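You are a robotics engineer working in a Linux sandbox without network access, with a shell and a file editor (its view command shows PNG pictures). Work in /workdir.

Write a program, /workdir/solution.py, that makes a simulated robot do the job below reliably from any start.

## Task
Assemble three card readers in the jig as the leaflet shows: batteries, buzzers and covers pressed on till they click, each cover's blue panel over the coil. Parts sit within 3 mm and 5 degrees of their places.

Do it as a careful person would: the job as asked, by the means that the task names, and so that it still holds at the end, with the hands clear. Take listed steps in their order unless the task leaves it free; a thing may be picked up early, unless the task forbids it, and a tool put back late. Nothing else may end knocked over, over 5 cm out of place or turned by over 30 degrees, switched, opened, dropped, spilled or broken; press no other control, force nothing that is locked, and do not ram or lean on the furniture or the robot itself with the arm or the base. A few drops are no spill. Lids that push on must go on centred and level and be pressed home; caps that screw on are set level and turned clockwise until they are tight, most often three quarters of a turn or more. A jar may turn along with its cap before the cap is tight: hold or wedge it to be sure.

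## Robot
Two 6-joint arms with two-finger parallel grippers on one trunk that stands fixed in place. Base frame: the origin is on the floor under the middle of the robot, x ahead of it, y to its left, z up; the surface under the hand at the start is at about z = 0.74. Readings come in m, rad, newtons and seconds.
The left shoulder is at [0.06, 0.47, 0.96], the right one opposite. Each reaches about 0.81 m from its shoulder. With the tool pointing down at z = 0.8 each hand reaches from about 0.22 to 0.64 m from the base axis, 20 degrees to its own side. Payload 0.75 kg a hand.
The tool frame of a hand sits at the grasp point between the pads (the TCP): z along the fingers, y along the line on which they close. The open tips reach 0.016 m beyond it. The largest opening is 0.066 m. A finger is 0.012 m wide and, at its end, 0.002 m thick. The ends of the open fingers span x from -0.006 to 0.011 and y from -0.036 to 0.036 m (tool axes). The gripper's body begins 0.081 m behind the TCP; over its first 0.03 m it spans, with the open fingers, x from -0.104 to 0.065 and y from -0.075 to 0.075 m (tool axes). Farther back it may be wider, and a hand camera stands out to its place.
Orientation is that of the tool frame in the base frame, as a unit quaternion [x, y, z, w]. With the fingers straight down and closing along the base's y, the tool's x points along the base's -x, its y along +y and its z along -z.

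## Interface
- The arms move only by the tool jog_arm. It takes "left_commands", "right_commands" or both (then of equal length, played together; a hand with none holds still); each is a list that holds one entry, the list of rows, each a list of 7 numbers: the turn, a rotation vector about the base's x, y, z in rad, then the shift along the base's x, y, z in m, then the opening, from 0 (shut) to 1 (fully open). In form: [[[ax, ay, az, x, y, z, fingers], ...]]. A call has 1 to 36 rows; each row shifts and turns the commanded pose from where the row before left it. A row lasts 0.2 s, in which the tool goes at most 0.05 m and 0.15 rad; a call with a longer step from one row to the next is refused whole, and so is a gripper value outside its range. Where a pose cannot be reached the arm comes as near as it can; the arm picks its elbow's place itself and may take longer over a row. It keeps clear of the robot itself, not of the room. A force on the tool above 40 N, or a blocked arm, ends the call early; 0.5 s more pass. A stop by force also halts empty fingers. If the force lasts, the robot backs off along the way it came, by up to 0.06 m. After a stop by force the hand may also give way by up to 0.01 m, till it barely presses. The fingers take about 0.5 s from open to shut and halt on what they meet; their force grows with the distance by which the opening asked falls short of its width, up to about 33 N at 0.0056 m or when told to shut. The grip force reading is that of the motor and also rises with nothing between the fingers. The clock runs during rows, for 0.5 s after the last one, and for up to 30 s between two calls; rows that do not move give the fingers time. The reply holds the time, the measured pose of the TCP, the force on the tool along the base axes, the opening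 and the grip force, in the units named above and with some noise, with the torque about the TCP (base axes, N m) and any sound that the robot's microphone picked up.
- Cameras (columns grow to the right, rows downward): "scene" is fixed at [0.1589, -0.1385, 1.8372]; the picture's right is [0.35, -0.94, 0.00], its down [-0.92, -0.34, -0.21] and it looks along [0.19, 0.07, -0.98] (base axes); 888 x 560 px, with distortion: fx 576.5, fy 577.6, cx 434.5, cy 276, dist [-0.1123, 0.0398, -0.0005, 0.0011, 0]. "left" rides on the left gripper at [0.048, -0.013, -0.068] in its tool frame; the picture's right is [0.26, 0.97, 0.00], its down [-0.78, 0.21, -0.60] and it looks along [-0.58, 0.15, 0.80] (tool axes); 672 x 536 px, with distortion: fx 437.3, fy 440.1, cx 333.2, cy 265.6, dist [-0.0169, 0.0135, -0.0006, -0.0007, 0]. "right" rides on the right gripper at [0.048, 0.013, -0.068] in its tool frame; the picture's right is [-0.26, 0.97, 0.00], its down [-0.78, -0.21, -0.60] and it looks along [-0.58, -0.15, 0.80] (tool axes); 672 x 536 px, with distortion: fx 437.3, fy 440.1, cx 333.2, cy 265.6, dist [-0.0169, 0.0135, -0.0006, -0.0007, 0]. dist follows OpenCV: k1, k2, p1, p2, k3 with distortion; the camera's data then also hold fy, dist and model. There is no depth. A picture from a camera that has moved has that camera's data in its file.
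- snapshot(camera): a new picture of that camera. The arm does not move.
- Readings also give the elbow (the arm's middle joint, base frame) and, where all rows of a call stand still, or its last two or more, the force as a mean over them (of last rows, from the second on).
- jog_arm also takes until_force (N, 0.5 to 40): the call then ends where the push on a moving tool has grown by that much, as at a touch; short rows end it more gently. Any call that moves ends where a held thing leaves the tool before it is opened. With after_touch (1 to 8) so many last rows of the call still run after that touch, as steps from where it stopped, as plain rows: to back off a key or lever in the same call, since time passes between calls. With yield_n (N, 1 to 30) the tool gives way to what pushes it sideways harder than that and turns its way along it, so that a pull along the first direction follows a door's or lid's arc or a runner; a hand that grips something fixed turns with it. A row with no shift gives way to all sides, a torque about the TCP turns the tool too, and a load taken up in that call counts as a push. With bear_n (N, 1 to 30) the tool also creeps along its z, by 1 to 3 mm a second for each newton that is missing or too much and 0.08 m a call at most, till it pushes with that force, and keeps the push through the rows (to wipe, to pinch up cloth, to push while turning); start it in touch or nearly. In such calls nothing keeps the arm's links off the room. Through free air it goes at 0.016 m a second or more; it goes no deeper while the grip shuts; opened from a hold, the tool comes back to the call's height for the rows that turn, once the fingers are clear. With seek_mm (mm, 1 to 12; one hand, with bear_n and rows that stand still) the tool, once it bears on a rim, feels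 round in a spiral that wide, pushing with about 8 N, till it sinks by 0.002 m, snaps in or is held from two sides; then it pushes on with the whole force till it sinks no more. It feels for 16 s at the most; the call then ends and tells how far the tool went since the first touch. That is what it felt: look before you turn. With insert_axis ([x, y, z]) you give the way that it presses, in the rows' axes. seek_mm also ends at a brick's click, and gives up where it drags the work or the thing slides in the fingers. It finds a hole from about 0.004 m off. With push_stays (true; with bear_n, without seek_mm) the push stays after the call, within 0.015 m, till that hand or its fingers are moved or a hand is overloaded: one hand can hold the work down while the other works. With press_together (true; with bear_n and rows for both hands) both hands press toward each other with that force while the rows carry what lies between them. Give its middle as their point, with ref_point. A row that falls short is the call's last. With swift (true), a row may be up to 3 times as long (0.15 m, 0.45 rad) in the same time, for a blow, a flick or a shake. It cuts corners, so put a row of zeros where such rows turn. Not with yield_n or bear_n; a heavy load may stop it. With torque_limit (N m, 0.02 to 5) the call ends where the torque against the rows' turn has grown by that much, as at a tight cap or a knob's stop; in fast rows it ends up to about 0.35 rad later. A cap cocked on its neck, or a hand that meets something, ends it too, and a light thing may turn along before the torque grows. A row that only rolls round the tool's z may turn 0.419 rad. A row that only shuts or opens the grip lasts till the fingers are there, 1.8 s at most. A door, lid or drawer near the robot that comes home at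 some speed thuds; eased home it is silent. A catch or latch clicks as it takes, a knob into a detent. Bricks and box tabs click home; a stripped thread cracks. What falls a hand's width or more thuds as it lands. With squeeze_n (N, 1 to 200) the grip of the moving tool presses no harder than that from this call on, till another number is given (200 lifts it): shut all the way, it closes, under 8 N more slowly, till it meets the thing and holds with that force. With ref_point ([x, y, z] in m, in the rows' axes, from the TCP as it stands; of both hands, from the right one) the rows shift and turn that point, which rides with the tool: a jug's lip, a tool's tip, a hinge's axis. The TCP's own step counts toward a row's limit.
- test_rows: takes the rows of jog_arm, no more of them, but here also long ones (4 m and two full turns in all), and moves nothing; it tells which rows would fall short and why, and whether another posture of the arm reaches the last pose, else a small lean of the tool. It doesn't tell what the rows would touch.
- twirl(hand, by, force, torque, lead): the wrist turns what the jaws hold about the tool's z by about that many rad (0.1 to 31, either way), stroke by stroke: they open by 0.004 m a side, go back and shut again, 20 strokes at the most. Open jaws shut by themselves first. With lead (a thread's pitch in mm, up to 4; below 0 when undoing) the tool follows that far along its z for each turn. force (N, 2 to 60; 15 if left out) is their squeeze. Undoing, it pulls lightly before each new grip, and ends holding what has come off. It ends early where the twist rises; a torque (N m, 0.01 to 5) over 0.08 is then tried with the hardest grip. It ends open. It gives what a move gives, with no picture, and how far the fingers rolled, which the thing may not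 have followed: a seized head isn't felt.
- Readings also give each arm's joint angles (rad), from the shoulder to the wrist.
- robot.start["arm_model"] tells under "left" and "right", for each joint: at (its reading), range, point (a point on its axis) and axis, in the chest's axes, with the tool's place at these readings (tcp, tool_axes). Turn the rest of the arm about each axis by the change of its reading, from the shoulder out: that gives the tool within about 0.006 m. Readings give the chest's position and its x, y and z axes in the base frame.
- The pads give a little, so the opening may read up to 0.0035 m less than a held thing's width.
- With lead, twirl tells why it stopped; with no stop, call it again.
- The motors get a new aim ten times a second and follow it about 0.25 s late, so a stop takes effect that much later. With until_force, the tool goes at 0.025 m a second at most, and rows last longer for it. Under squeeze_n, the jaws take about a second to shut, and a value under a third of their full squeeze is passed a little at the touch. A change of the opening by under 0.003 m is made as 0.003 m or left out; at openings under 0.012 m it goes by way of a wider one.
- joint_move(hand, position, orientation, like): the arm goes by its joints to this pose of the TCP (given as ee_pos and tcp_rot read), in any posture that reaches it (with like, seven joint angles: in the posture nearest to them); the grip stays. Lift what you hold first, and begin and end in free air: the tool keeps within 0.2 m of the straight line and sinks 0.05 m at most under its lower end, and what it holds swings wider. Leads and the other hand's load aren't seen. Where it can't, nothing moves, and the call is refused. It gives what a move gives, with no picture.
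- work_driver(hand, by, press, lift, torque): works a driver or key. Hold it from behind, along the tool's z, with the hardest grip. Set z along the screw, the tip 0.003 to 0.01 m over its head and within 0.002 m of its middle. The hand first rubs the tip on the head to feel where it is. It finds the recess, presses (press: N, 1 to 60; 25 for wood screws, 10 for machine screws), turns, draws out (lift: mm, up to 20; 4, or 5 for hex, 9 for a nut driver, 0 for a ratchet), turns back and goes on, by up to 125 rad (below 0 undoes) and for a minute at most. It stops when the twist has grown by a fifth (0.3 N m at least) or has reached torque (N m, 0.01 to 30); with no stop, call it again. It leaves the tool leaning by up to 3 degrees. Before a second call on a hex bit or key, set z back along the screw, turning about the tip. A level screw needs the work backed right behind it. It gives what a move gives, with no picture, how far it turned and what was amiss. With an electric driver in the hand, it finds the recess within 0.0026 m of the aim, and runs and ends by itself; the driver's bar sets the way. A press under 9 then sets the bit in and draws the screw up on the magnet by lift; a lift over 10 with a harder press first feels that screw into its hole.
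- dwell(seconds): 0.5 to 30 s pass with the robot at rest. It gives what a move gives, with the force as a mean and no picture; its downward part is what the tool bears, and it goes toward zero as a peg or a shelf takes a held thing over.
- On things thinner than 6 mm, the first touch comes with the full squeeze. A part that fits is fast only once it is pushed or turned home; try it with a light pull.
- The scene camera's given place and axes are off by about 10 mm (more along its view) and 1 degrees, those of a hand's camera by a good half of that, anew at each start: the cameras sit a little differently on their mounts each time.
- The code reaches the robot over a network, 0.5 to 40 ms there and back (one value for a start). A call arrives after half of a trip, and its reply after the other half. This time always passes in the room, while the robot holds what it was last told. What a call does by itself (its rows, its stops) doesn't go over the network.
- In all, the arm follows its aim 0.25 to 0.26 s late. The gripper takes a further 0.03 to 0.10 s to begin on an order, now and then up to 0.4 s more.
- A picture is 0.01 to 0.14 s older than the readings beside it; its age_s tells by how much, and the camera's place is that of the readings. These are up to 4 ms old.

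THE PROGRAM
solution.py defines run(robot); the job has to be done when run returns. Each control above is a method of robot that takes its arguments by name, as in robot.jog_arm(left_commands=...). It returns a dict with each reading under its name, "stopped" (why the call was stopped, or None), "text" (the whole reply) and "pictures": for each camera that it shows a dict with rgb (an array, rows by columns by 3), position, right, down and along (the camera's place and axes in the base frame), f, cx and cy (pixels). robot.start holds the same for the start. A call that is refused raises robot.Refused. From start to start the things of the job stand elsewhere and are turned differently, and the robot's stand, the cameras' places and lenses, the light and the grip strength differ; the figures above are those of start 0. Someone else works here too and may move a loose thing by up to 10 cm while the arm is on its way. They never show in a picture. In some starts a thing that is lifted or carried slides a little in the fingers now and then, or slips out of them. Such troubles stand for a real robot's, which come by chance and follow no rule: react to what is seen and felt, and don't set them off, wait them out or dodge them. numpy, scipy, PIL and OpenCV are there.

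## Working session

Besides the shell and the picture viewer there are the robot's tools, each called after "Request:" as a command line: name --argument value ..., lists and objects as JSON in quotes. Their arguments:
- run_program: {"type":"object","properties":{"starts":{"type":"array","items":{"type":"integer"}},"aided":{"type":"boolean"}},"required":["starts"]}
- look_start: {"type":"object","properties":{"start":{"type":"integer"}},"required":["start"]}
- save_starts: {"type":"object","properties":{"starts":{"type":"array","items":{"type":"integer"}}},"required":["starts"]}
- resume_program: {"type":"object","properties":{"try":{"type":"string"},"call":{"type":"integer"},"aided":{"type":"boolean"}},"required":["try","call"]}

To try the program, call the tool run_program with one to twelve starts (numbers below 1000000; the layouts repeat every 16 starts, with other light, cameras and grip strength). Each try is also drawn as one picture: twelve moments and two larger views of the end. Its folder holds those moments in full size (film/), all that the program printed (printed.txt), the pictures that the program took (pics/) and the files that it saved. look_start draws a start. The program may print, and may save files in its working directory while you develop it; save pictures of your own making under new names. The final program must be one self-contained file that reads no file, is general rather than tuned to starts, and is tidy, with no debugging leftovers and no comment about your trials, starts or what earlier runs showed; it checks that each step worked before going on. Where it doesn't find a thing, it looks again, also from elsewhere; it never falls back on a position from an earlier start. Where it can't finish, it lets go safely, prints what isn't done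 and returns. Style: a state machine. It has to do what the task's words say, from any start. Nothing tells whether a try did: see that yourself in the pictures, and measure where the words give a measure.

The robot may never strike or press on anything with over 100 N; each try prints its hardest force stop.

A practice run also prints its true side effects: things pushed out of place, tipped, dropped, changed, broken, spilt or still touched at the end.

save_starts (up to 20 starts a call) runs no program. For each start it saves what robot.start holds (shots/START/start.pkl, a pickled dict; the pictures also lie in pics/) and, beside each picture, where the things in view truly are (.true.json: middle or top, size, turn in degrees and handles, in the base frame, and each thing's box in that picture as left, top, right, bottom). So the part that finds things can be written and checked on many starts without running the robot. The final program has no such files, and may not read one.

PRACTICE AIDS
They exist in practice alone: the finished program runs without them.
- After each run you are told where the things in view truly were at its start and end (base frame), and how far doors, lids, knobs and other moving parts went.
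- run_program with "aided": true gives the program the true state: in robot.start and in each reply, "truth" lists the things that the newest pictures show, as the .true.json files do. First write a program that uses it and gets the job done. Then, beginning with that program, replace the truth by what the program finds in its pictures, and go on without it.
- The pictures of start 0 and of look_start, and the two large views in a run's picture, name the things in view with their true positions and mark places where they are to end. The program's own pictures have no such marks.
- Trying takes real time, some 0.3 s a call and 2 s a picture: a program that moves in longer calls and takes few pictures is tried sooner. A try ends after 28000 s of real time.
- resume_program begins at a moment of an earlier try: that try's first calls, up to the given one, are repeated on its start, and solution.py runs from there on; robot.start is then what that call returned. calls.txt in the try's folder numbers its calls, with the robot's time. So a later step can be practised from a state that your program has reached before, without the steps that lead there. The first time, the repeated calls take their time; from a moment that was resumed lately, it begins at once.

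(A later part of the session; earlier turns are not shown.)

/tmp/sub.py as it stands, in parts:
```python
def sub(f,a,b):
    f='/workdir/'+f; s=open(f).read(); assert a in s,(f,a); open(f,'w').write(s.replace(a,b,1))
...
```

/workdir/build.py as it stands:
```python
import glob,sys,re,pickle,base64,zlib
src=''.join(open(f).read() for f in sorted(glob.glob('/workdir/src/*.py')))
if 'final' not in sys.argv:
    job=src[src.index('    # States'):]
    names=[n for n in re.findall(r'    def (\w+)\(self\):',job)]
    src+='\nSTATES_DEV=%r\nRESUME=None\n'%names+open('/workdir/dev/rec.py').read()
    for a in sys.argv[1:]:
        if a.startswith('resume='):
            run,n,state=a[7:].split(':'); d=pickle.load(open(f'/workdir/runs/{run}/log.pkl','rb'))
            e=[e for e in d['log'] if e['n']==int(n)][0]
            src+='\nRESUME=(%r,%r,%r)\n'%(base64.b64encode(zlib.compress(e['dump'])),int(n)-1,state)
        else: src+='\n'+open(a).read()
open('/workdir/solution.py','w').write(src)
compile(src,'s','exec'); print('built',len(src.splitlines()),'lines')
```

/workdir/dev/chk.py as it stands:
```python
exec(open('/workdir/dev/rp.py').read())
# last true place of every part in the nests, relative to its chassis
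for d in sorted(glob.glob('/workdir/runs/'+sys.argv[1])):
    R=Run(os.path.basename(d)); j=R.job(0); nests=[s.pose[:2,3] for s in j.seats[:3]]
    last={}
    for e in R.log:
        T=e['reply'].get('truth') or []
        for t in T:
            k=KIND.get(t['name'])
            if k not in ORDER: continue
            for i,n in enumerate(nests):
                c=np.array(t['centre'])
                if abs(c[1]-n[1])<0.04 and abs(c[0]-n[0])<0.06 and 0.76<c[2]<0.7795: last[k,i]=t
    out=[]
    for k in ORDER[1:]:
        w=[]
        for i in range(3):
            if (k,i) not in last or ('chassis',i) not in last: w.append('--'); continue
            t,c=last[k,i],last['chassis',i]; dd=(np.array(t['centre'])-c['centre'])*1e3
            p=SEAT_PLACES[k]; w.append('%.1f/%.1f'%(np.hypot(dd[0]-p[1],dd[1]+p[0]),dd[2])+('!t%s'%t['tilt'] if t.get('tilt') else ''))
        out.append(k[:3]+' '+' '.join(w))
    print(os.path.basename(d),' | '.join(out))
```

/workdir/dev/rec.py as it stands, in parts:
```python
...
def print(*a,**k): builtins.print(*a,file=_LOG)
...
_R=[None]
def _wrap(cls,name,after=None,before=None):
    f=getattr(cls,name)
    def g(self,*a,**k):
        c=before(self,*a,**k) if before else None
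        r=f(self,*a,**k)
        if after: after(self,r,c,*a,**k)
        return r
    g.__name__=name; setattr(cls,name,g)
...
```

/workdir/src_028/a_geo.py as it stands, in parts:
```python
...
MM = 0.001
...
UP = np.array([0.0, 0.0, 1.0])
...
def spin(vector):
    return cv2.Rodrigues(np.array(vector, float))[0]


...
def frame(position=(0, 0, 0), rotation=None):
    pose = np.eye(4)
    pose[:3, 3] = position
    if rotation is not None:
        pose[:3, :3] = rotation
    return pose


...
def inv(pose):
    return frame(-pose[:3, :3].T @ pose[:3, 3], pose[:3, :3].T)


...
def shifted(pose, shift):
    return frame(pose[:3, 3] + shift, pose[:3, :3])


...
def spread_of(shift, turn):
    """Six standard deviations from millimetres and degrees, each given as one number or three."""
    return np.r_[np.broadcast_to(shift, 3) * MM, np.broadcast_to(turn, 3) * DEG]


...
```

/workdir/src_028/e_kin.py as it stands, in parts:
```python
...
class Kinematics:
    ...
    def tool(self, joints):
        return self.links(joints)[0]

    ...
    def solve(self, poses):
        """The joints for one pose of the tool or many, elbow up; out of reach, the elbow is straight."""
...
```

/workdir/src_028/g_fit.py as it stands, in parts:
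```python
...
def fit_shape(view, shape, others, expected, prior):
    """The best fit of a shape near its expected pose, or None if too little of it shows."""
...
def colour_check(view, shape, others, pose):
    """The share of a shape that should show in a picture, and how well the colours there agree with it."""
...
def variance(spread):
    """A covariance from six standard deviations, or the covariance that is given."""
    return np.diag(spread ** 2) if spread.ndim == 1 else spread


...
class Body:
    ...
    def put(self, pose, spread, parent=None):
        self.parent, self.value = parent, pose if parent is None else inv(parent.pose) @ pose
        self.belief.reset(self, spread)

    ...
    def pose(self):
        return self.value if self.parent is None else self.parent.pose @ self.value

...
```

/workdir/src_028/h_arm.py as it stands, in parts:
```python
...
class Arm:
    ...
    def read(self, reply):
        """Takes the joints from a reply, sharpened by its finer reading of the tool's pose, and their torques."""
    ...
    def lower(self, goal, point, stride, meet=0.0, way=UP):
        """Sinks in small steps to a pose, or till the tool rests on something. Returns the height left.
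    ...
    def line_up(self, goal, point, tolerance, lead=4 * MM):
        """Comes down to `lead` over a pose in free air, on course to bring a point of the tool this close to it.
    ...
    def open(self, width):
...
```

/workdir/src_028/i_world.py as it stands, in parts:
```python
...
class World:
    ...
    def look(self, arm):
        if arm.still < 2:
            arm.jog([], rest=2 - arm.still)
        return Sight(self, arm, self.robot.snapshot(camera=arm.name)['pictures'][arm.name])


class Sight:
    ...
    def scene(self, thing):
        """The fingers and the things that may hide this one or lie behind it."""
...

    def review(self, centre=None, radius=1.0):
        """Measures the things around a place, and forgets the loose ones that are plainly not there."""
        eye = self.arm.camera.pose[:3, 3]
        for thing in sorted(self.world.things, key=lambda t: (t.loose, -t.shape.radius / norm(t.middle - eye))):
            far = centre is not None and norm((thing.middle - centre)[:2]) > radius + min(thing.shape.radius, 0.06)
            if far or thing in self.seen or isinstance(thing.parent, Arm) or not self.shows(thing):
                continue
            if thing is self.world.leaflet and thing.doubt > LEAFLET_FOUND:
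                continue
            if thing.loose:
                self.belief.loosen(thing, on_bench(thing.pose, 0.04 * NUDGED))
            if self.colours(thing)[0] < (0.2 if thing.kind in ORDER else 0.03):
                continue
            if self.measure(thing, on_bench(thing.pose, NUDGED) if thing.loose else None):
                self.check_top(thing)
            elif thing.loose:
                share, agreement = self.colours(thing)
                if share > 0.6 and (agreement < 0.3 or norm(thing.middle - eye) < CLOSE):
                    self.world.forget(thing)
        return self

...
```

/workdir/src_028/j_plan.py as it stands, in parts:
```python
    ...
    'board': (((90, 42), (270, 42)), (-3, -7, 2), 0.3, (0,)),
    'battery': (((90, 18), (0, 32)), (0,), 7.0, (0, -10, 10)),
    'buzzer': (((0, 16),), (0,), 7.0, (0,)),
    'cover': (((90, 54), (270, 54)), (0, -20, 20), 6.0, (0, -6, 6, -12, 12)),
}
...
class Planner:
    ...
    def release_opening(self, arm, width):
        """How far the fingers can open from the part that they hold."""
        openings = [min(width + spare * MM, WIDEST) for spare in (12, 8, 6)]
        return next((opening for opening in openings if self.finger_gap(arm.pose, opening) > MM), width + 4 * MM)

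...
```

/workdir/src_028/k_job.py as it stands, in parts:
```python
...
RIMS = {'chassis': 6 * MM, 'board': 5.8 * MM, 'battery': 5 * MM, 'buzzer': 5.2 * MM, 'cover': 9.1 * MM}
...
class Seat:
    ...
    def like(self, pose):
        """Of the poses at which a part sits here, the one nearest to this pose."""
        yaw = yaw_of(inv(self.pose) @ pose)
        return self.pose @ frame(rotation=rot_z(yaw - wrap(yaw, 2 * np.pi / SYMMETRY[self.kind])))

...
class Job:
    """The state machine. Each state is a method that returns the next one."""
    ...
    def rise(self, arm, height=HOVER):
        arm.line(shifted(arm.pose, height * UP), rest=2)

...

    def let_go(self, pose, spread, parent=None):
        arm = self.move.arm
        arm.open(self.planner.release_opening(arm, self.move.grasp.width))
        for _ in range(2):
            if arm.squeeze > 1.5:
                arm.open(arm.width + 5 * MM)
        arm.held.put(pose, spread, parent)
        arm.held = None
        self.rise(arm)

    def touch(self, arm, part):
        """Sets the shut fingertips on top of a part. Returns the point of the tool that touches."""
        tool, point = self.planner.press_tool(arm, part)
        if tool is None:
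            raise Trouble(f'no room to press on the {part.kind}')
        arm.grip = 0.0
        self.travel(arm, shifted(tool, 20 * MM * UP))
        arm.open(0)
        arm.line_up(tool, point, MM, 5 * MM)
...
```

```bash
cd /workdir && cat src/g_fit.py; cat dev/rec.py
```

```text
# -------------------------------------------------------- fitting to edges

EDGE_NOISE = 1.2
SHAPE_ERROR = spread_of(0.15, 0.15)
RANDOM = np.random.default_rng(0)


class Fit:
    """A shape's pose in the camera's frame, fitted to a picture's edges under a prior about `expected`."""

    def __init__(self, view, shape, others, start, expected, prior, reaches, open_air=False):
        pose, outline, stiffness = start, None, np.linalg.inv(prior)
        for number, reach in enumerate(reaches):
            if number % 2 == 0:
                outline = Outline(view, [(shape, pose)] + others, 0)
            found, normals, weight = outline.match(view, pose, reach)
            counted = outline.open_air if open_air else np.ones(len(weight), bool)
            for _ in range(4):
                miss, rates = edge_terms(view, pose, outline.points, found, normals)
                trust = counted * weight / (1 + (miss / (0.3 * reach)) ** 2) ** 1.5 / EDGE_NOISE ** 2
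                self.information, away = rates.T @ (rates * trust[:, None]), six_of(inv(expected) @ pose)
                self.pull = self.information @ away - rates.T @ (trust * miss)
                pose = pose @ step(np.linalg.solve(self.information + stiffness, self.pull) - away)
        self.pose, self.count = pose, counted.sum()
        self.surprise = away @ stiffness @ away
        tolerance = np.maximum(EDGE_NOISE, 0.3 * MM * view.focal[0] / carry(pose, outline.points)[:, 2])
        plain = counted * np.minimum(norm(outline.change) / 40, 1)
        shown = (np.abs(miss) < tolerance) & (weight > 0.1)
        self.quality = plain[shown].sum() / max(plain.sum(), 1)
        # In the shade a buzzer shows few of its edges; its bright dot makes up for them.
        facing = unit(pose[:3, 3]) @ pose[:3, 2] < -0.6
        dotted = facing and outline.dot.sum() > 1 and (shown & (weight > 0.5))[outline.dot].mean() > 0.7
        self.merit = self.quality * min(1, self.count / 25) + 0.25 * dotted - 0.003 * self.surprise


def likely_starts(view, outline, pose, prior, rates, spread):
    """Searches the prior by sampling for poses at which the outline meets many edges."""
    reach = int(min(3.5 * spread + 4, 110))
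    response = outline.responses(view, pose, reach)[2]
    response = np.minimum(response / np.clip(0.22 * norm(outline.change), 4, 25)[:, None], 1).astype(np.float32)
    root, rows = np.linalg.cholesky(prior), np.arange(len(rates))
    samples, moves = 1.3 * RANDOM.normal(size=(2500, 6)), rates @ root
    for scale in (0.4, 0.2, 0.1, 0.05):
        width = max(1, min(round(0.6 * scale * spread), 8))
        soft = cv2.blur(cv2.dilate(response, np.ones((1, 2 * width + 1), np.uint8)), (2 * width + 1, 1))
        columns = np.clip(np.round(samples @ moves.T).astype(int) + reach + 1, 0, 2 * reach + 2)
        scores = soft[rows, columns].mean(1) - 0.003 * (samples ** 2).sum(1)
        elite = samples[np.argsort(-scores)[:40]]
        samples = np.vstack([elite, np.repeat(elite, 25, 0) + scale * RANDOM.normal(size=(1000, 6))])
    distinct = []
    for sample in elite:
        if all(np.abs(moves @ (sample - other)).mean() > 3 for other in distinct):
            distinct.append(sample)
    return [pose @ step(root @ sample) for sample in distinct[:2]]


def fit_shape(view, shape, others, expected, prior):
    """The best fit of a shape near its expected pose, or None if too little of it shows."""
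    outline = Outline(view, [(shape, expected)] + others, 0, pitch=9 if shape.radius > 0.03 else 5)
    if len(outline.points) < 8:
        return None
    pixels, normals, _ = outline.responses(view, expected, 0)
    rates = edge_terms(view, expected, outline.points, pixels, normals)[1]
    spread = np.sqrt(np.percentile(((rates @ prior) * rates).sum(1), 80))
    fits = [Fit(view, shape, others, expected, expected, prior, (np.clip(round(2 * spread), 4, 9), 4, 3))]
    if spread > 2 or fits[0].quality < 0.55:
        reaches = (10, 6, 4, 3, 3) if spread > 8 else (5, 4, 3)
        fits += [Fit(view, shape, others, start, expected, prior, reaches)
                 for start in likely_starts(view, outline, expected, prior, rates, max(spread, 2))]
    return max(fits, key=lambda fit: fit.merit)


def colour_check(view, shape, others, pose):
    """The share of a shape that should show in a picture, and how well the colours there agree with it."""
    corners = carry(pose, np.vstack(shape.corners))
    flat = np.clip(corners[:, :2] / np.maximum(corners[:, 2:], 0.02), -1.3, 1.3)
    grid = np.meshgrid(*np.linspace(flat.min(0), flat.max(0), 24).T)
    rays = np.c_[grid[0].ravel(), grid[1].ravel(), np.ones(24 * 24)]
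    depth, paint = first_hits([(shape, pose)], rays)[:2]
    pixels = view.pixels(rays)
    shown = (depth < first_hits(others, rays)[0]) & view.inside(pixels, 2)
    if shown.sum() < 4:
        return 0.0, 0.0
    columns, rows = np.round(pixels[shown]).astype(int).T
    agreement, worst = np.zeros(len(rows)), 1.0
    for name, classes in LOOKS_LIKE.items():
        painted = paint[shown] == PAINT_INDEX[name]
        agreement += painted * sum(view.chances[c][rows, columns] for c in classes)
        if painted.mean() > 0.15:
            worst = min(worst, agreement[painted].mean())
    return shown.sum() / np.isfinite(depth).sum(), min(agreement.mean(), worst + 0.35)


def fit_fingers(view, shape, given):
    """The tool's pose in the camera's frame, from the dark outline of the open fingers."""
    light = cv2.GaussianBlur(view.rgb.max(2).astype(np.float32), (0, 0), 1.5)
    dark = np.clip((0.5 * np.percentile(light, 70) - light) / 15, -1, 1)[:400:4, ::4]

    def cover(pose):
        mask = fill_shape(np.zeros(dark.shape, np.uint8), shape, pose, lambda points: view.pixels(points) / 4)
        return dark[mask > 0].sum()

    pose = given
    for stride, counts in ((5 * MM, (3, 3, 6)), (2 * MM, (2, 2, 3))):
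        shifts = np.stack(np.meshgrid(*(np.arange(-n, n + 1) for n in counts)), -1).reshape(-1, 3) * stride
        pose = max((shifted(pose, shift) for shift in shifts), key=cover)
    pose = Fit(view, shape, [], pose, pose, np.diag(spread_of(8, 0.05) ** 2), (20, 12, 8, 6), open_air=True).pose
    return Fit(view, shape, [], pose, given, np.diag(spread_of(10, 0.5) ** 2), (6, 4, 3, 3), open_air=True)


# ------------------------------------------------------------------ belief

def variance(spread):
    """A covariance from six standard deviations, or the covariance that is given."""
    return np.diag(spread ** 2) if spread.ndim == 1 else spread


class Belief:
    """A Kalman filter over the joints' offsets, the cameras' mounts and the poses of all things."""

    def __init__(self):
        self.members, self.covariance = [], np.zeros((0, 0))

    def slot(self, member):
        return 6 * self.members.index(member) + np.arange(6)

    def reset(self, member, spread):
        if member not in self.members:
            self.members.append(member)
            self.covariance = np.pad(self.covariance, (0, 6))
        slot = self.slot(member)
        self.covariance[slot] = self.covariance[:, slot] = 0
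        self.loosen(member, spread)

    def loosen(self, member, spread):
        slot = self.slot(member)
        self.covariance[np.ix_(slot, slot)] += variance(spread)

    def forget(self, member):
        slot = self.slot(member)
        self.covariance = np.delete(np.delete(self.covariance, slot, 0), slot, 1)
        self.members.remove(member)

    def matrix(self, rates):
        matrix = np.zeros((6, len(self.covariance)))
        for member, block in rates:
            matrix[:, self.slot(member)] += block
        return matrix

    def doubt(self, rates):
        matrix = self.matrix(rates)
        return matrix @ self.covariance @ matrix.T

    def fuse(self, rates, information, pull, floor=SHAPE_ERROR):
        """Takes in a measurement of a pose that depends on the members by `rates`."""
        soften = np.linalg.inv(np.eye(6) + information * floor ** 2)
        information, pull, matrix = soften @ information, soften @ pull, self.matrix(rates)
        link = self.covariance @ matrix.T
        gain = link @ np.linalg.inv(np.eye(6) + information @ matrix @ link)
        self.covariance -= gain @ information @ link.T
        self.covariance = (self.covariance + self.covariance.T) / 2
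        for member, change in zip(self.members, (gain @ pull).reshape(-1, 6)):
            member.value = member.value + change if member.value.ndim == 1 else member.value @ step(change)


class Body:
    """A frame whose pose in its parent's frame the belief keeps up to date."""

    def __init__(self, belief, pose, spread, parent=None):
        self.belief = belief
        self.put(pose, spread, parent)

    def put(self, pose, spread, parent=None):
        self.parent, self.value = parent, pose if parent is None else inv(parent.pose) @ pose
        self.belief.reset(self, spread)

    @property
    def pose(self):
        return self.value if self.parent is None else self.parent.pose @ self.value

    def links(self, pose):
        """How a frame that rides with this one steps, for a step of each member that carries it."""
        own = [(self, adjoint(inv(pose) @ self.pose))]
        return own if self.parent is None else own + self.parent.links(pose)


class Thing(Body):
    """The jig or a part. Its parent is the arm that holds it or the thing that it sits in, if any."""

    def __init__(self, belief, kind, pose, spread):
        super().__init__(belief, pose, spread)
        self.kind, self.failures, self.fallen = kind, 0, False

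    @property
    def tumbled(self):
        return self.pose[2, 2] < np.cos(45 * DEG)

    @property
    def shape(self):
        return (TUMBLED_SHAPES if self.tumbled else SHAPES)[self.kind]

    @property
    def middle(self):
        return carry(self.pose, self.shape.middle)

    @property
    def doubt(self):
        slot = self.belief.slot(self)[:2]
        return np.sqrt(self.belief.covariance[slot, slot].max())

    @property
    def level(self):
        return tilt_of(self.pose) < 8 * DEG

    @property
    def loose(self):
        return self.parent is None and self.kind not in ('jig', 'leaflet')


# ======== dev recorder (not part of the final file)
import pickle, io, time, traceback, builtins
_G=globals()
_LOG=io.StringIO()
def print(*a,**k): builtins.print(*a,file=_LOG)
np.set_printoptions(precision=1,suppress=True,linewidth=220,floatmode='fixed')
def mmdeg(e): return np.asarray(e)*([1e3]*3+[1/DEG]*3)
class _P(pickle.Pickler):
    def persistent_id(s,o):
        if isinstance(o,type) and _G.get(o.__name__) is o and o.__name__ not in ('Rotation',): return ('cls',o.__name__)
        if isinstance(o,Shape):
            for k,v in SHAPES.items():
                if v is o: return ('shape',k)
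        if isinstance(o,Rec): return ('robot',0)
        if isinstance(o,Planner): return ('planner',0)
        if isinstance(o,np.ndarray) and o.ndim==3 and o.shape[2]==2 and o.size>20000: return ('cells',0)
        if isinstance(o,tuple) and len(o)==2 and isinstance(o[0],np.ndarray) and o[0].dtype==bool: return ('planner',0)
        if isinstance(o,np.ndarray) and o.ndim==2 and o.size>20000 and o.dtype==float and o.shape[0]!=o.shape[1]: return ('unseen',0)
def _dump(o):
    b=io.BytesIO(); _P(b).dump(o); return b.getvalue()
class Rec:
    def __init__(s,r): s._r=r; s.start=r.start; s._log=[]; s._n=0; s._t=0; s._job=None; s._truth=None; s._state=''
    def __getattr__(s,name):
        f=getattr(s._r,name)
        if name=='Refused' or not callable(f): return f
        def call(**k):
            dump=_dump(s._job) if name=='snapshot' else None
            rep=f(**k); s._n+=1; s._t=rep.get('t',s._t); s._truth=rep.get('truth',s._truth)
            r={a:b for a,b in rep.items() if a not in('pictures','arm_model')}
            r['pictures']={c:{a:b for a,b in p.items() if a!='rgb'} for c,p in (rep.get('pictures') or {}).items()}
            s._log.append(dict(n=s._n,kind=name,args=k,reply=r,dump=dump,state=s._state))
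            odd=[l for l in rep['text'].splitlines() if not l.startswith(('t:','left_','right_','chest','truth','taken')) and 'joints allow' not in l and not l.startswith('stops so far')]
            if odd or rep.get('stopped'): print('    #%d'%s._n,rep.get('stopped'),odd)
            return rep
        return call
_R=[None]
def _wrap(cls,name,after=None,before=None):
    f=getattr(cls,name)
    def g(self,*a,**k):
        c=before(self,*a,**k) if before else None
        r=f(self,*a,**k)
        if after: after(self,r,c,*a,**k)
        return r
    g.__name__=name; setattr(cls,name,g)
def _nm(t): return '%s(%.0f,%.0f)'%(t.kind[:4],*(t.pose[:2,3]*1e3))
def _st(name):
    def b(self):
        R=_R[0]; R._state=name; m=self.move; x=''
        if name=='approach': x='%s %s pitch %.0f -> %s cost %.1f'%(m.arm.name,_nm(m.part),np.degrees(np.arcsin(-m.grasp.held[2,0])),('nest %d'%m.seat.nest) if m.seat else 'spot %s'%(m.spot[:2,3]*1e3),m.cost)+(' turn %.0f rest %.0f'%(tilt_of(m.turn)/DEG,tilt_of(m.rest)/DEG) if tilt_of(m.turn)+tilt_of(m.rest)>0.1 else '')
        if name!='choose': print('[#%d %.0fs cpu%.0f] %s %s'%(R._n,R._t,time.process_time(),name.upper(),x),flush=True)
    _wrap(Job,name,before=b)
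for _n in STATES_DEV:
    if hasattr(Job,_n): _st(_n)
_wrap(Arm,'lower',before=lambda s,*a,**k:_R[0]._n,after=lambda s,r,c,g,p,*a,**k:print('    lower %d h%.1f'%(_R[0]._n-c,r*1e3),mmdeg(s.error(g,p))))
_wrap(Arm,'line',after=lambda s,r,c,*a,**k:k.get("rest")==0 or print("    line",mmdeg(s.error(shifted(a[-1],-s.miss),TIP))))
def _lean(s,r,c,j,p,f):
    seat=_R[0]._job.move.seat
    if not seat: return print('    drag',carry(s.pose,p)*1e3,np.array(_R[0]._log[-1]['reply'][s.name+'_force']))
    print('    lean %.0f'%abs(f[2]),(carry(inv(seat.pose)@s.pose,p)*1e3-(0 if s.held else np.array(PRESS_POINTS[seat.kind]))),np.array(_R[0]._log[-1]['reply'][s.name+'_force']),'b%.0f'%s.borne,f[:2]@seat.pose[:2,:2])
_wrap(Arm,'lean',after=_lean)
_wrap(Seat,'takes',after=lambda s,r,c,p:print('    offset',mmdeg(six_of(inv(s.like(p))@p))))
_wrap(Arm,'open',after=lambda s,r,c,w:print('    open %.1f -> %.1f'%(w*1e3,s.width*1e3)) if w==0 or abs(w-s.width)>0.001 else None)
def _acc(s,r,c,t,fit):
    s.__dict__.setdefault('_notes',[]).append('%s q%.2f s%.0f'%(t.kind[:4],fit.quality,fit.surprise))
    if isinstance(t.parent,Arm): print('    held #%d q%.2f n%d s%.0f'%(_R[0]._n,fit.quality,fit.count,fit.surprise),mmdeg(six_of(inv(c)@t.value)))
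_wrap(Sight,'accept',before=lambda s,t,f:t.value.copy(),after=_acc)
_wrap(Sight,'measure',after=lambda s,r,c,t,*a,**k:None if r else print('    unseen #%d'%_R[0]._n,_nm(t)))
_wrap(Sight,'review',after=lambda s,r,c,*a,**k:print('    look #%d %s:'%(_R[0]._n,s.arm.name[0]),', '.join(s.__dict__.get('_notes',[]))))
_wrap(Sight,'examine',before=lambda s,*a:len(s.world.things),after=lambda s,r,c,*a:print('    new',_nm(s.world.things[c]),s._notes[-1],'z%.0f t%.0f'%(1e3*(s.world.things[c].pose[2,3]-TABLE_Z),tilt_of(s.world.things[c].pose)/DEG),'FALLEN' if a[2] is FALLEN else '') if len(s.world.things)>c else None)
_wrap(Sight,'check_top',before=lambda s,t:t.pose[:3,2].copy(),after=lambda s,r,c,t:print('    FLIPPED',_nm(t),'t%.0f'%(tilt_of(t.pose)/DEG)) if c@t.pose[:3,2]<0 else None)
_wrap(World,'forget',before=lambda s,t:print('    forget',_nm(t)))
def run(robot):
    R=_R[0]=Rec(robot)
    try:
        if RESUME:
            import base64,zlib
            cells=np.dstack(np.meshgrid(*(np.arange(a,b,MAP_CELL) for a,b in zip(AREA_LOW,AREA_HIGH))))
            class U(pickle.Unpickler):
                def persistent_load(s,p):
                    k,v=p
                    return {'cls':lambda:_G[v],'shape':lambda:SHAPES[v],'robot':lambda:R,'planner':lambda:None,'cells':lambda:cells,'unseen':lambda:np.full(cells.shape[:2],0.1)}[k]()
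            j=R._job=U(io.BytesIO(zlib.decompress(base64.b64decode(RESUME[0])))).load(); R._n=RESUME[1]
            if '_upgrade' in _G: _upgrade(j)
            j.planner=Planner(j.world); j.take_bearings=getattr(j,RESUME[2])
        else: R._job=Job(R)
        R._job.run()
    except BaseException:
        print(traceback.format_exc())
    print('END t=%.0f calls=%d cpu=%.0f'%(R._t,R._n,time.process_time()))
    text=_LOG.getvalue(); open('log.txt','w').write(text)
    builtins.print('\n'.join([l[:110] for l in text.splitlines() if l[0] not in ' ['][-8:]))
    pickle.dump(dict(log=R._log,start={k:v for k,v in robot.start.items()},end=_dump(R._job)),open('log.pkl','wb'))
```

```bash
cd /workdir && ./pl 028_start181 | grep -n -E '^\[#4[4-7][0-9]' ; ./pl 028_start181 | awk '/^\[#44[0-9]/{p=1} p{print} /^\[#48[0-9]/{exit}' | cut -c1-170 | head -70; python3 - <<'E'
import pickle
d=pickle.load(open('runs/028_start181/log.pkl','rb'))
for e in d['log']:
    if 452<=e['n']<=470:
        r=e['reply']; print(e['n'],e['kind'],e['state'],[ (k,r[k]) for k in r if k.endswith(('grip_force','gripper_width','_force')) and k.startswith('left' if 'left_commands' in e['args'] else 'right')])
E
```

```text
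300:[#447 513s] BRING 
301:[#448 521s] INSERT 
312:[#465 537s] INSPECT 
319:[#466 537s] APPROACH right buzz(400,-120) pitch 0 -> nest 1 cost 0.3
321:[#469 546s] GRIP 
[#447 513s] BRING 
[#448 521s] INSERT 
 look #449 l: jig q0.87 s3, chas q0.62 s0, boar q0.84 s0
 line [0.4 -1.4 2.8 -0.3 -0.3 0.1]
 lower 1 h-1.4 [0.5 -0.9 1.4 -0.4 -0.2 0.0]
 look #454 l: jig q0.84 s4, boar q0.86 s1
 lower 6 h3.1 [-1.1 0.4 -3.1 -0.2 -0.1 -0.2]
 lean 7 [-0.2 0.9 1.6] [-6.3 4.3 11.4] b10 [0.0 0.0]
 #462 None ['heard: snap']
 lean 11 [-0.6 0.6 0.4] [2.3 -3.6 14.0] b11 [0.4 0.1]
 lean 0 [-0.1 0.3 0.9] [-1.8 0.4 -1.0] b-3 [0.0 0.0]
 line [0.2 0.3 -0.6 -0.2 -0.1 0.5]
[#465 537s] INSPECT 
 unseen #466 chas(507,-7)
 unseen #466 jig(506,-97)
 unseen #466 chas(507,-7)
 unseen #466 boar(530,-7)
 look #466 l: batt q0.56 s1
 offset [0.3 1.1 -4.6 -2.4 -1.8 -0.8]
[#466 537s] APPROACH right buzz(400,-120) pitch 0 -> nest 1 cost 0.3
 look #469 r: jig q0.64 s1, chas q0.66 s2, boar q0.87 s1, buzz q0.98 s0
[#469 546s] GRIP 
 line [-0.5 -1.3 -0.8 -0.0 0.0 -0.0]
 lower 3 h-1.4 [0.3 0.7 1.4 0.4 -0.4 -0.2]
 line [0.6 1.1 -1.3 0.2 -0.0 0.1]
 lower 2 h-0.7 [1.1 0.3 0.7 0.2 -0.1 0.1]
 lower 4 h-1.3 [1.4 1.5 1.3 0.3 -0.1 0.1]
 open 0.0 -> 14.5
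 line [-1.3 -0.7 0.9 0.0 -0.0 0.0]
 held #487 q0.90 n85 s0 [0.1 -0.1 0.0 0.1 0.2 -0.0]
 look #487 r: buzz q0.90 s0, jig q0.65 s0, chas q0.72 s0
[#487 562s] BRING 
452 jog_arm insert [('left_force', [-0.6, -0.3, 2.7]), ('left_gripper_width', 0.0308), ('left_grip_force', 32.2)]
453 jog_arm insert [('left_force', [-1.0, 1.2, 1.8]), ('left_gripper_width', 0.0308), ('left_grip_force', 31.8)]
454 snapshot insert []
455 jog_arm insert [('left_force', [-4.8, 6.2, 2.6]), ('left_gripper_width', 0.0308), ('left_grip_force', 32.3)]
456 jog_arm insert [('left_force', [1.4, -1.9, 2.8]), ('left_gripper_width', 0.0308), ('left_grip_force', 31.6)]
457 jog_arm insert [('left_force', [-2.5, 1.5, 2.7]), ('left_gripper_width', 0.0308), ('left_grip_force', 32.0)]
458 jog_arm insert [('left_force', [2.1, -1.2, 5.7]), ('left_gripper_width', 0.0308), ('left_grip_force', 32.4)]
459 jog_arm insert [('left_force', [-4.2, 4.6, 7.1]), ('left_gripper_width', 0.0308), ('left_grip_force', 31.8)]
460 jog_arm insert [('left_force', [4.1, -3.0, 5.6]), ('left_gripper_width', 0.0308), ('left_grip_force', 32.4)]
461 jog_arm insert [('left_force', [-6.3, 4.3, 11.4]), ('left_gripper_width', 0.0308), ('left_grip_force', 32.4)]
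462 jog_arm insert [('left_force', [2.3, -3.6, 14.0]), ('left_gripper_width', 0.0308), ('left_grip_force', 32.0)]
463 jog_arm insert [('left_force', [-1.8, 0.4, -1.0]), ('left_gripper_width', 0.0308), ('left_grip_force', 32.1)]
464 jog_arm insert [('left_force', [-5.1, 5.1, -2.0]), ('left_gripper_width', 0.0361), ('left_grip_force', 0.3)]
465 jog_arm insert [('left_force', [1.5, -2.1, -5.8]), ('left_gripper_width', 0.0359), ('left_grip_force', 0.3)]
466 snapshot inspect []
467 jog_arm approach [('left_force', [4.9, -0.2, -0.5]), ('left_gripper_width', 0.0361), ('left_grip_force', 0.1)]
468 jog_arm approach [('right_force', [-7.1, -7.5, 1.4]), ('right_gripper_width', 0.0277), ('right_grip_force', 0.1)]
469 snapshot approach []
470 jog_arm grip [('right_force', [0.6, 0.8, 2.9]), ('right_gripper_width', 0.0277), ('right_grip_force', 0.0)]
```

```bash
cd /workdir && cat > /tmp/e1.py <<'E'
exec(open('dev/sub.py').read())
sub('src/j_plan.py',"""(0,), 7.0, (0, -10, 10)),
    'buzzer': (((0, 16),), (0,), 7.0, (0,)),
    'cover': (((90, 54), (270, 54)), (0, -20, 20)""","""(0,), 7.6, (0, -10, 10)),
    'buzzer': (((0, 16),), (0,), 7.6, (0,)),
    'cover': (((90, 54), (270, 54)), (0, -20, 20)""")
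sub('src/k_job.py','''    def let_go(self, pose, spread, parent=None):
        arm = self.move.arm
        arm.open(self.planner.release_opening(arm, self.move.grasp.width))
        for _ in range(2):
            if arm.squeeze > 1.5:
                arm.open(arm.width + 5 * MM)
        arm.held.put(pose, spread, parent)
        arm.held = None
        self.rise(arm)
''','''    def let_go(self, pose, spread, parent=None):
        """Opens and rises. Fingers that spread against walls take the work along; it is set back for another try."""
        arm, width = self.move.arm, self.move.grasp.width
        part, hold = arm.held, arm.held.value
        for opening in (self.planner.release_opening(arm, width), width + MM, width + 12 * MM):
            arm.open(opening)
            for _ in range(2):
                if arm.squeeze > 1.5:
                    arm.open(arm.width + 5 * MM)
            part.put(pose, spread, parent)
            arm.held = None
            self.rise(arm)
            hold = self.world.look(arm).clinging(part, hold)
            if hold is None:
                break
            arm.line_up(shifted(pose @ inv(hold), RIMS['chassis'] * UP), hold[:3, 3], MM)
            arm.lower(pose @ inv(hold), hold[:3, 3], 2 * MM, RIMS['chassis'])
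''')
sub('src/i_world.py','''    def review(self, centre=None, radius=1.0):
''','''    def clinging(self, part, hold):
        """The pose in the tool's frame of a part that was let go, if it still shows about where it was held."""
        camera, fingers = self.arm.camera.value, self.scene(part)[:1]
        fit = fit_shape(self.view, part.shape, fingers, inv(camera) @ hold, variance(spread_of(2, 3)))
        if fit and fit.merit > 0.7 and colour_check(self.view, part.shape, fingers, fit.pose)[1] > 0.55:
            return camera @ fit.pose
        return None

    def review(self, centre=None, radius=1.0):
''')
E
python3 /tmp/e1.py && cat dev/sub.py && python3 build.py resume=028_start181:454:insert
```

```text
def sub(f,a,b):
    f='/workdir/'+f; s=open(f).read(); assert a in s,(f,a); open(f,'w').write(s.replace(a,b,1))
def between(f,a,b,new):
    """replace from the start of a up to the start of b"""
    f='/workdir/'+f; s=open(f).read(); i=s.index(a); j=s.index(b,i+1) if b else len(s); open(f,'w').write(s[:i]+new+s[j:])
built 2689 lines
```

```bash
cd /workdir && python3 - <<'E'
import pickle
d=pickle.load(open('runs/028_start181/log.pkl','rb'))
rows=[r for e in d['log'] if 455<=e['n']<=463 for r in e['args']['left_commands'][0]]
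open('/tmp/up181.py','w').write('''
_ROWS=%r
def _rest(self):
    seat,part=self.move.seat,self.move.part
    seat.part, seat.presses = part, 0
    self.let_go(seat.like(part.pose), spread_of(1.5, 2.5), seat.base)
    return self.inspect
Job._rest=_rest
def _upgrade(j):
    arm=j.move.arm; pose=arm.kinematics.tool(arm.aim)
    for row in np.array(_ROWS): pose=frame(pose[:3,3]+row[3:6],spin(row[:3])@pose[:3,:3])
    arm.aim=arm.sent=arm.kinematics.solve(pose); arm.read(_R[0].start); arm.clicked=True
_wrap(Sight,'clinging',after=lambda s,r,c,*a:print('    clinging',r is not None))
'''%rows)
E
python3 build.py resume=028_start181:454:_rest /tmp/up181.py; ls runs | tail -5
```

```text
built 2703 lines
028_start177
028_start178
028_start179
028_start180
028_start181
```

Request:
resume_program --try "028_start181" --call 463 --aided true

```text
start 181: the program ran to its end; ended at 903 s after 358 calls; force stops 0; side effects: none; picture: runs/029_start181/film.png
truly, at the start (base frame, m): reader chassis middle [0.29, 0.105, 0.749], turned -2.0 degrees; reader board middle [0.362, 0.231, 0.756], turned -98.0 degrees; reader chassis middle [0.396, 0.386, 0.749], turned 109.0 degrees; reader board middle [0.363, 0.15, 0.756], turned -88.0 degrees; reader chassis middle [0.535, 0.257, 0.749], turned -128.0 degrees; reader board middle [0.363, 0.072, 0.756], turned -86.0 degrees; battery pack middle [0.296, -0.105, 0.747], turned 92.0 degrees; buzzer middle [0.585, -0.302, 0.747], turned -30.0 degrees; reader cover middle [0.507, -0.288, 0.75], turned -29.0 degrees; battery pack middle [0.331, -0.182, 0.747], turned -68.0 degrees; buzzer middle [0.487, -0.519, 0.747], turned -47.0 degrees; reader cover middle [0.424, -0.4, 0.75], turned -92.0 degrees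; battery pack middle [0.467, 0.101, 0.747], turned -139.0 degrees; buzzer middle [0.402, -0.115, 0.747], turned -145.0 degrees; reader cover middle [0.612, -0.465, 0.75], turned -80.0 degrees; leaflet middle [0.687, -0.097, 0.887], turned -90.0 degrees
truly, at the end (base frame, m): reader chassis middle [0.509, -0.089, 0.766], turned -90.0 degrees; reader chassis middle [0.508, 0.0, 0.766], turned -90.0 degrees; reader board middle [0.531, 0.0, 0.774], turned -90.0 degrees; reader chassis middle [0.509, -0.179, 0.766], turned -90.0 degrees; reader cover middle [0.509, -0.179, 0.777], turned -90.0 degrees; reader cover middle [0.508, 0.0, 0.777], turned -90.0 degrees; battery pack middle [0.478, 0.013, 0.774], turned 89.0 degrees; reader cover middle [0.509, -0.089, 0.777], turned -90.0 degrees
All three card readers are assembled.
END t=903 calls=811 cpu=32
```

```bash
cd /workdir && ./pl 029_start181 | head -40 | cut -c1-170; python3 dev/chk.py '029*'; ./pl 028_start174 | grep -E '^\[|^[a-z_]+:' | cut -c1-110 | awk '{printf "%s | ", $0} END{print ""}' | sed -E 's/\[#([0-9]+) [0-9]+s\]/\1/g; s/ +\|/ |/g' | fold -w 220
```

```text
 line [-0.2 0.6 -2.2 -0.0 -0.0 0.4]
 clinging False
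[#456 539s] INSPECT 
 look #457 l: chas q0.59 s1, batt q1.00 s0, jig q0.88 s3, boar q0.83 s1
 offset [0.5 -0.2 0.3 -0.9 -0.6 -0.6]
[#457 539s] APPROACH right buzz(400,-120) pitch 0 -> nest 1 cost 0.3
 look #460 r: jig q0.65 s0, chas q0.69 s2, boar q0.86 s1, buzz q0.99 s0
[#460 548s] GRIP 
 line [-1.0 -0.9 -0.7 -0.1 0.0 -0.1]
 lower 3 h-0.7 [1.0 -0.5 0.7 0.3 -0.3 -0.1]
 line [0.0 0.2 -0.6 0.1 0.0 0.1]
 lower 2 h-0.8 [0.7 0.4 0.8 0.2 -0.1 0.0]
 lower 4 h0.2 [0.6 0.4 -0.2 0.2 -0.0 0.0]
 open 0.0 -> 14.5
 line [-0.4 -0.7 0.5 -0.1 0.1 0.2]
 held #478 q0.91 n82 s0 [-0.1 -0.1 -0.6 -0.0 0.5 -0.0]
 look #478 r: buzz q0.91 s0, jig q0.66 s1, chas q0.75 s1
[#478 564s] BRING 
[#479 566s] INSERT 
 look #480 r: jig q0.83 s1, chas q0.69 s0, chas q0.87 s1, chas q0.76 s0, boar q0.93 s0, batt q1.00 s1, batt q0.98 s0
 line [0.5 -1.0 0.5 -0.0 -0.2 0.1]
 lower 2 h-0.8 [-0.4 0.4 0.8 0.0 -0.3 0.1]
 look #486 r: jig q0.87 s0, chas q0.67 s0, chas q0.66 s0, boar q0.91 s0, batt q0.99 s1, batt q0.98 s1
 lower 8 h1.6 [-0.7 -0.3 -1.8 0.0 -0.2 0.1]
 lean 7 [-0.3 0.7 -0.1] [-4.7 -4.2 11.7] b10 [0.0 0.0]
 #496 None ['heard: snap']
 lean 11 [-0.3 0.6 -1.0] [-4.1 -3.0 14.7] b12 [-0.0 0.0]
 lean 0 [-0.0 0.5 -0.6] [3.1 3.9 -1.9] b-5 [0.0 0.0]
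 line [-1.2 0.1 -1.4 0.1 -0.1 0.1]
 clinging False
[#500 586s] INSPECT 
 look #501 r: chas q0.71 s0, buzz q0.96 s0, jig q0.83 s0, chas q0.83 s1, chas q0.77 s0, boar q0.90 s1, boar q0.81 s1, batt q1.00 s0, batt q0.99 s0
 offset [-0.0 -0.0 -0.4 0.3 0.9 -0.1]
[#501 586s] APPROACH right buzz(477,-526) pitch 0 -> nest 2 cost 0.3
 look #503 r: buzz q0.95 s1
[#503 591s] GRIP 
 line [-0.2 -0.5 -1.2 -0.1 0.1 0.3]
 lower 3 h-0.4 [0.5 0.0 0.4 -0.1 -0.1 0.2]
 line [0.1 0.2 -0.5 0.0 0.1 0.2]
 lower 2 h-0.1 [0.1 0.2 0.1 0.0 0.0 0.2]
0 TAKE_BEARINGS | 10 SURVEY | 19 FIND_LEAFLET | 19 PREVIEW | 22 APPROACH left chas(539,123) pitch -40 -> nest 0 cost 4.2 | 24 GRIP | 47 BRING | 48 INSERT | 65 INSPECT | 66 APPROACH left chas(537,388) pitch 0 -> spot [340
.0 50.0] cost 6.5 | 68 GRIP | 83 BRING | 84 SET_DOWN | 96 PREVIEW | 99 APPROACH right chas(340,49) pitch -5 -> nest 2 cost 0.0 | 102 GRIP | 121 BRING | 123 INSERT | 142 INSPECT | 143 APPROACH left chas(556,229) pitch 0 -
> spot [340.0 100.0] cost 6.8 | 146 GRIP | 160 BRING | 161 SET_DOWN | 173 PREVIEW | 176 APPROACH right chas(341,99) pitch -20 -> nest 1 cost 0.3 | 179 GRIP | 200 BRING | 202 INSERT | 228 INSPECT | 229 APPROACH right boar
(417,75) pitch -40 -> nest 1 cost 2.6 | 231 GRIP | 251 BRING | 252 INSERT | 276 INSPECT | 277 APPROACH left boar(413,233) pitch 0 -> spot [340.0 30.0] cost 6.1 | 280 GRIP | 298 BRING | 299 SET_DOWN | 312 APPROACH right b
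oar(341,29) pitch -10 -> nest 2 cost 0.1 | 315 GRIP | 327 BRING | 329 INSERT | 347 INSPECT | 348 APPROACH left boar(415,155) pitch -40 -> nest 0 cost 9.2 | 351 GRIP | 371 BRING | 371 PUT_ASIDE | 372 SET_DOWN | 384 APPROA
CH left boar(340,150) pitch -40 -> nest 0 cost 11.2 | 386 GRIP | 404 BRING | 404 PUT_ASIDE | 405 SET_DOWN | 418 APPROACH left boar(339,150) pitch -40 -> nest 0 cost 13.2 | 420 GRIP | 434 BRING | 434 PUT_ASIDE | 435 SET_D
OWN | 447 APPROACH left boar(340,150) pitch -40 -> nest 0 cost 15.2 | 449 GRIP | 463 BRING | 463 PUT_ASIDE | 464 SET_DOWN | 476 APPROACH left boar(340,150) pitch -40 -> nest 0 cost 17.2 | 478 GRIP | 494 BRING | 494 PUT_A
SIDE | 495 SET_DOWN | 507 APPROACH left boar(341,150) pitch -40 -> nest 0 cost 19.2 | 509 GRIP | 528 BRING | 528 PUT_ASIDE | 529 SET_DOWN | 541 APPROACH left boar(340,150) pitch -40 -> nest 0 cost 21.2 | 543 GRIP | 557 B
RING | 557 PUT_ASIDE | 558 SET_DOWN | 570 APPROACH left boar(340,149) pitch -40 -> nest 0 cost 23.2 | 572 GRIP | 590 BRING | 590 PUT_ASIDE | 591 SET_DOWN | 604 APPROACH left boar(340,150) pitch -40 -> nest 0 cost 25.2 | 
606 GRIP | 624 BRING | 624 PUT_ASIDE | 625 SET_DOWN | 637 APPROACH left boar(340,150) pitch -40 -> nest 0 cost 27.2 | 639 GRIP | 657 BRING | 657 PUT_ASIDE | 658 SET_DOWN | 670 APPROACH left boar(340,150) pitch -40 -> nes
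t 0 cost 29.2 | 672 GRIP | 690 BRING | 690 PUT_ASIDE | 691 SET_DOWN | 703 APPROACH left boar(340,149) pitch -40 -> nest 0 cost 31.2 | 705 GRIP | 719 BRING | 719 PUT_ASIDE | 720 SET_DOWN | 732 APPROACH left boar(340,149) 
pitch -40 -> nest 0 cost 33.2 | 734 GRIP | 758 BRING | 758 PUT_ASIDE | 759 SET_DOWN | 770 APPROACH left boar(340,149) pitch -40 -> nest 0 cost 35.2 | 772 GRIP | 789 BRING | 789 PUT_ASIDE | 790 SET_DOWN | 802 APPROACH lef
t boar(340,149) pitch -40 -> nest 0 cost 37.2 | 804 GRIP | 818 BRING | 819 INSERT | 839 INSPECT | 840 APPROACH right batt(366,-108) pitch 0 -> nest 2 cost 0.0 | 843 GRIP | 855 BRING | 856 INSERT | 878 INSPECT | 879 APPRO
ACH right batt(452,-206) pitch -20 -> nest 1 cost 0.3 | 881 GRIP | 894 BRING | 895 INSERT | 923 INSPECT | 924 SEARCH | 926 VISIT | 928 APPROACH left batt(461,-46) pitch -35 -> nest 0 cost 1.9 | 931 GRIP | 944 BRING | 945
 INSERT | 989 INSPECT | 990 APPROACH right buzz(341,-39) pitch 0 -> nest 2 cost 0.3 | 993 GRIP | 1009 BRING | 1010 INSERT | 1031 INSPECT | 1032 APPROACH right buzz(347,-298) pitch -10 -> nest 1 cost 0.4 | 1034 GRIP | 105
2 BRING | 1053 INSERT | 1071 INSPECT | 1072 APPROACH right buzz(413,-246) pitch -25 -> nest 0 cost 0.9 | 1074 GRIP | 1089 BRING | 1090 INSERT | 1107 INSPECT | 1108 PREVIEW | 1110 APPROACH right cove(504,-515) pitch -5 ->
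 nest 2 cost 0.0 | 1112 GRIP | 1133 BRING | 1134 INSERT | 1154 INSPECT | 1155 PRESS | 1174 INSPECT | 1175 PREVIEW | 1177 APPROACH right cove(585,-288) pitch 20 -> nest 1 cost 0.5 | 1179 GRIP | 1197 BRING | 1198 INSERT | 
1231 INSPECT | 1232 PRESS | 1252 INSPECT | 1253 DRAG | 1283 APPROACH right cove(649,-379) pitch 0 -> spot [450.0 -370.0] cost 10.4 | 1285 GRIP | 1302 BRING | 1303 SET_DOWN | 1316 PREVIEW | 1318 APPROACH right cove(450,-3
70) pitch -40 -> nest 0 cost 3.6 | 1320 GRIP | 1337 BRING | 1339 INSERT | 1358 INSPECT | 1359 PRESS | 1380 INSPECT | 1381 FINISH | 1382 REPORT | Traceback (most recent call last):
  File "/workdir/dev/chk.py", line 4, in <module>
    R=Run(os.path.basename(d)); j=R.job(0); nests=[s.pose[:2,3] for s in j.seats[:3]]
                                  ~~~~~^^^
  File "<string>", line 16, in job
AttributeError: 'Job' object has no attribute '_rest'. Did you mean: 'press'?
```

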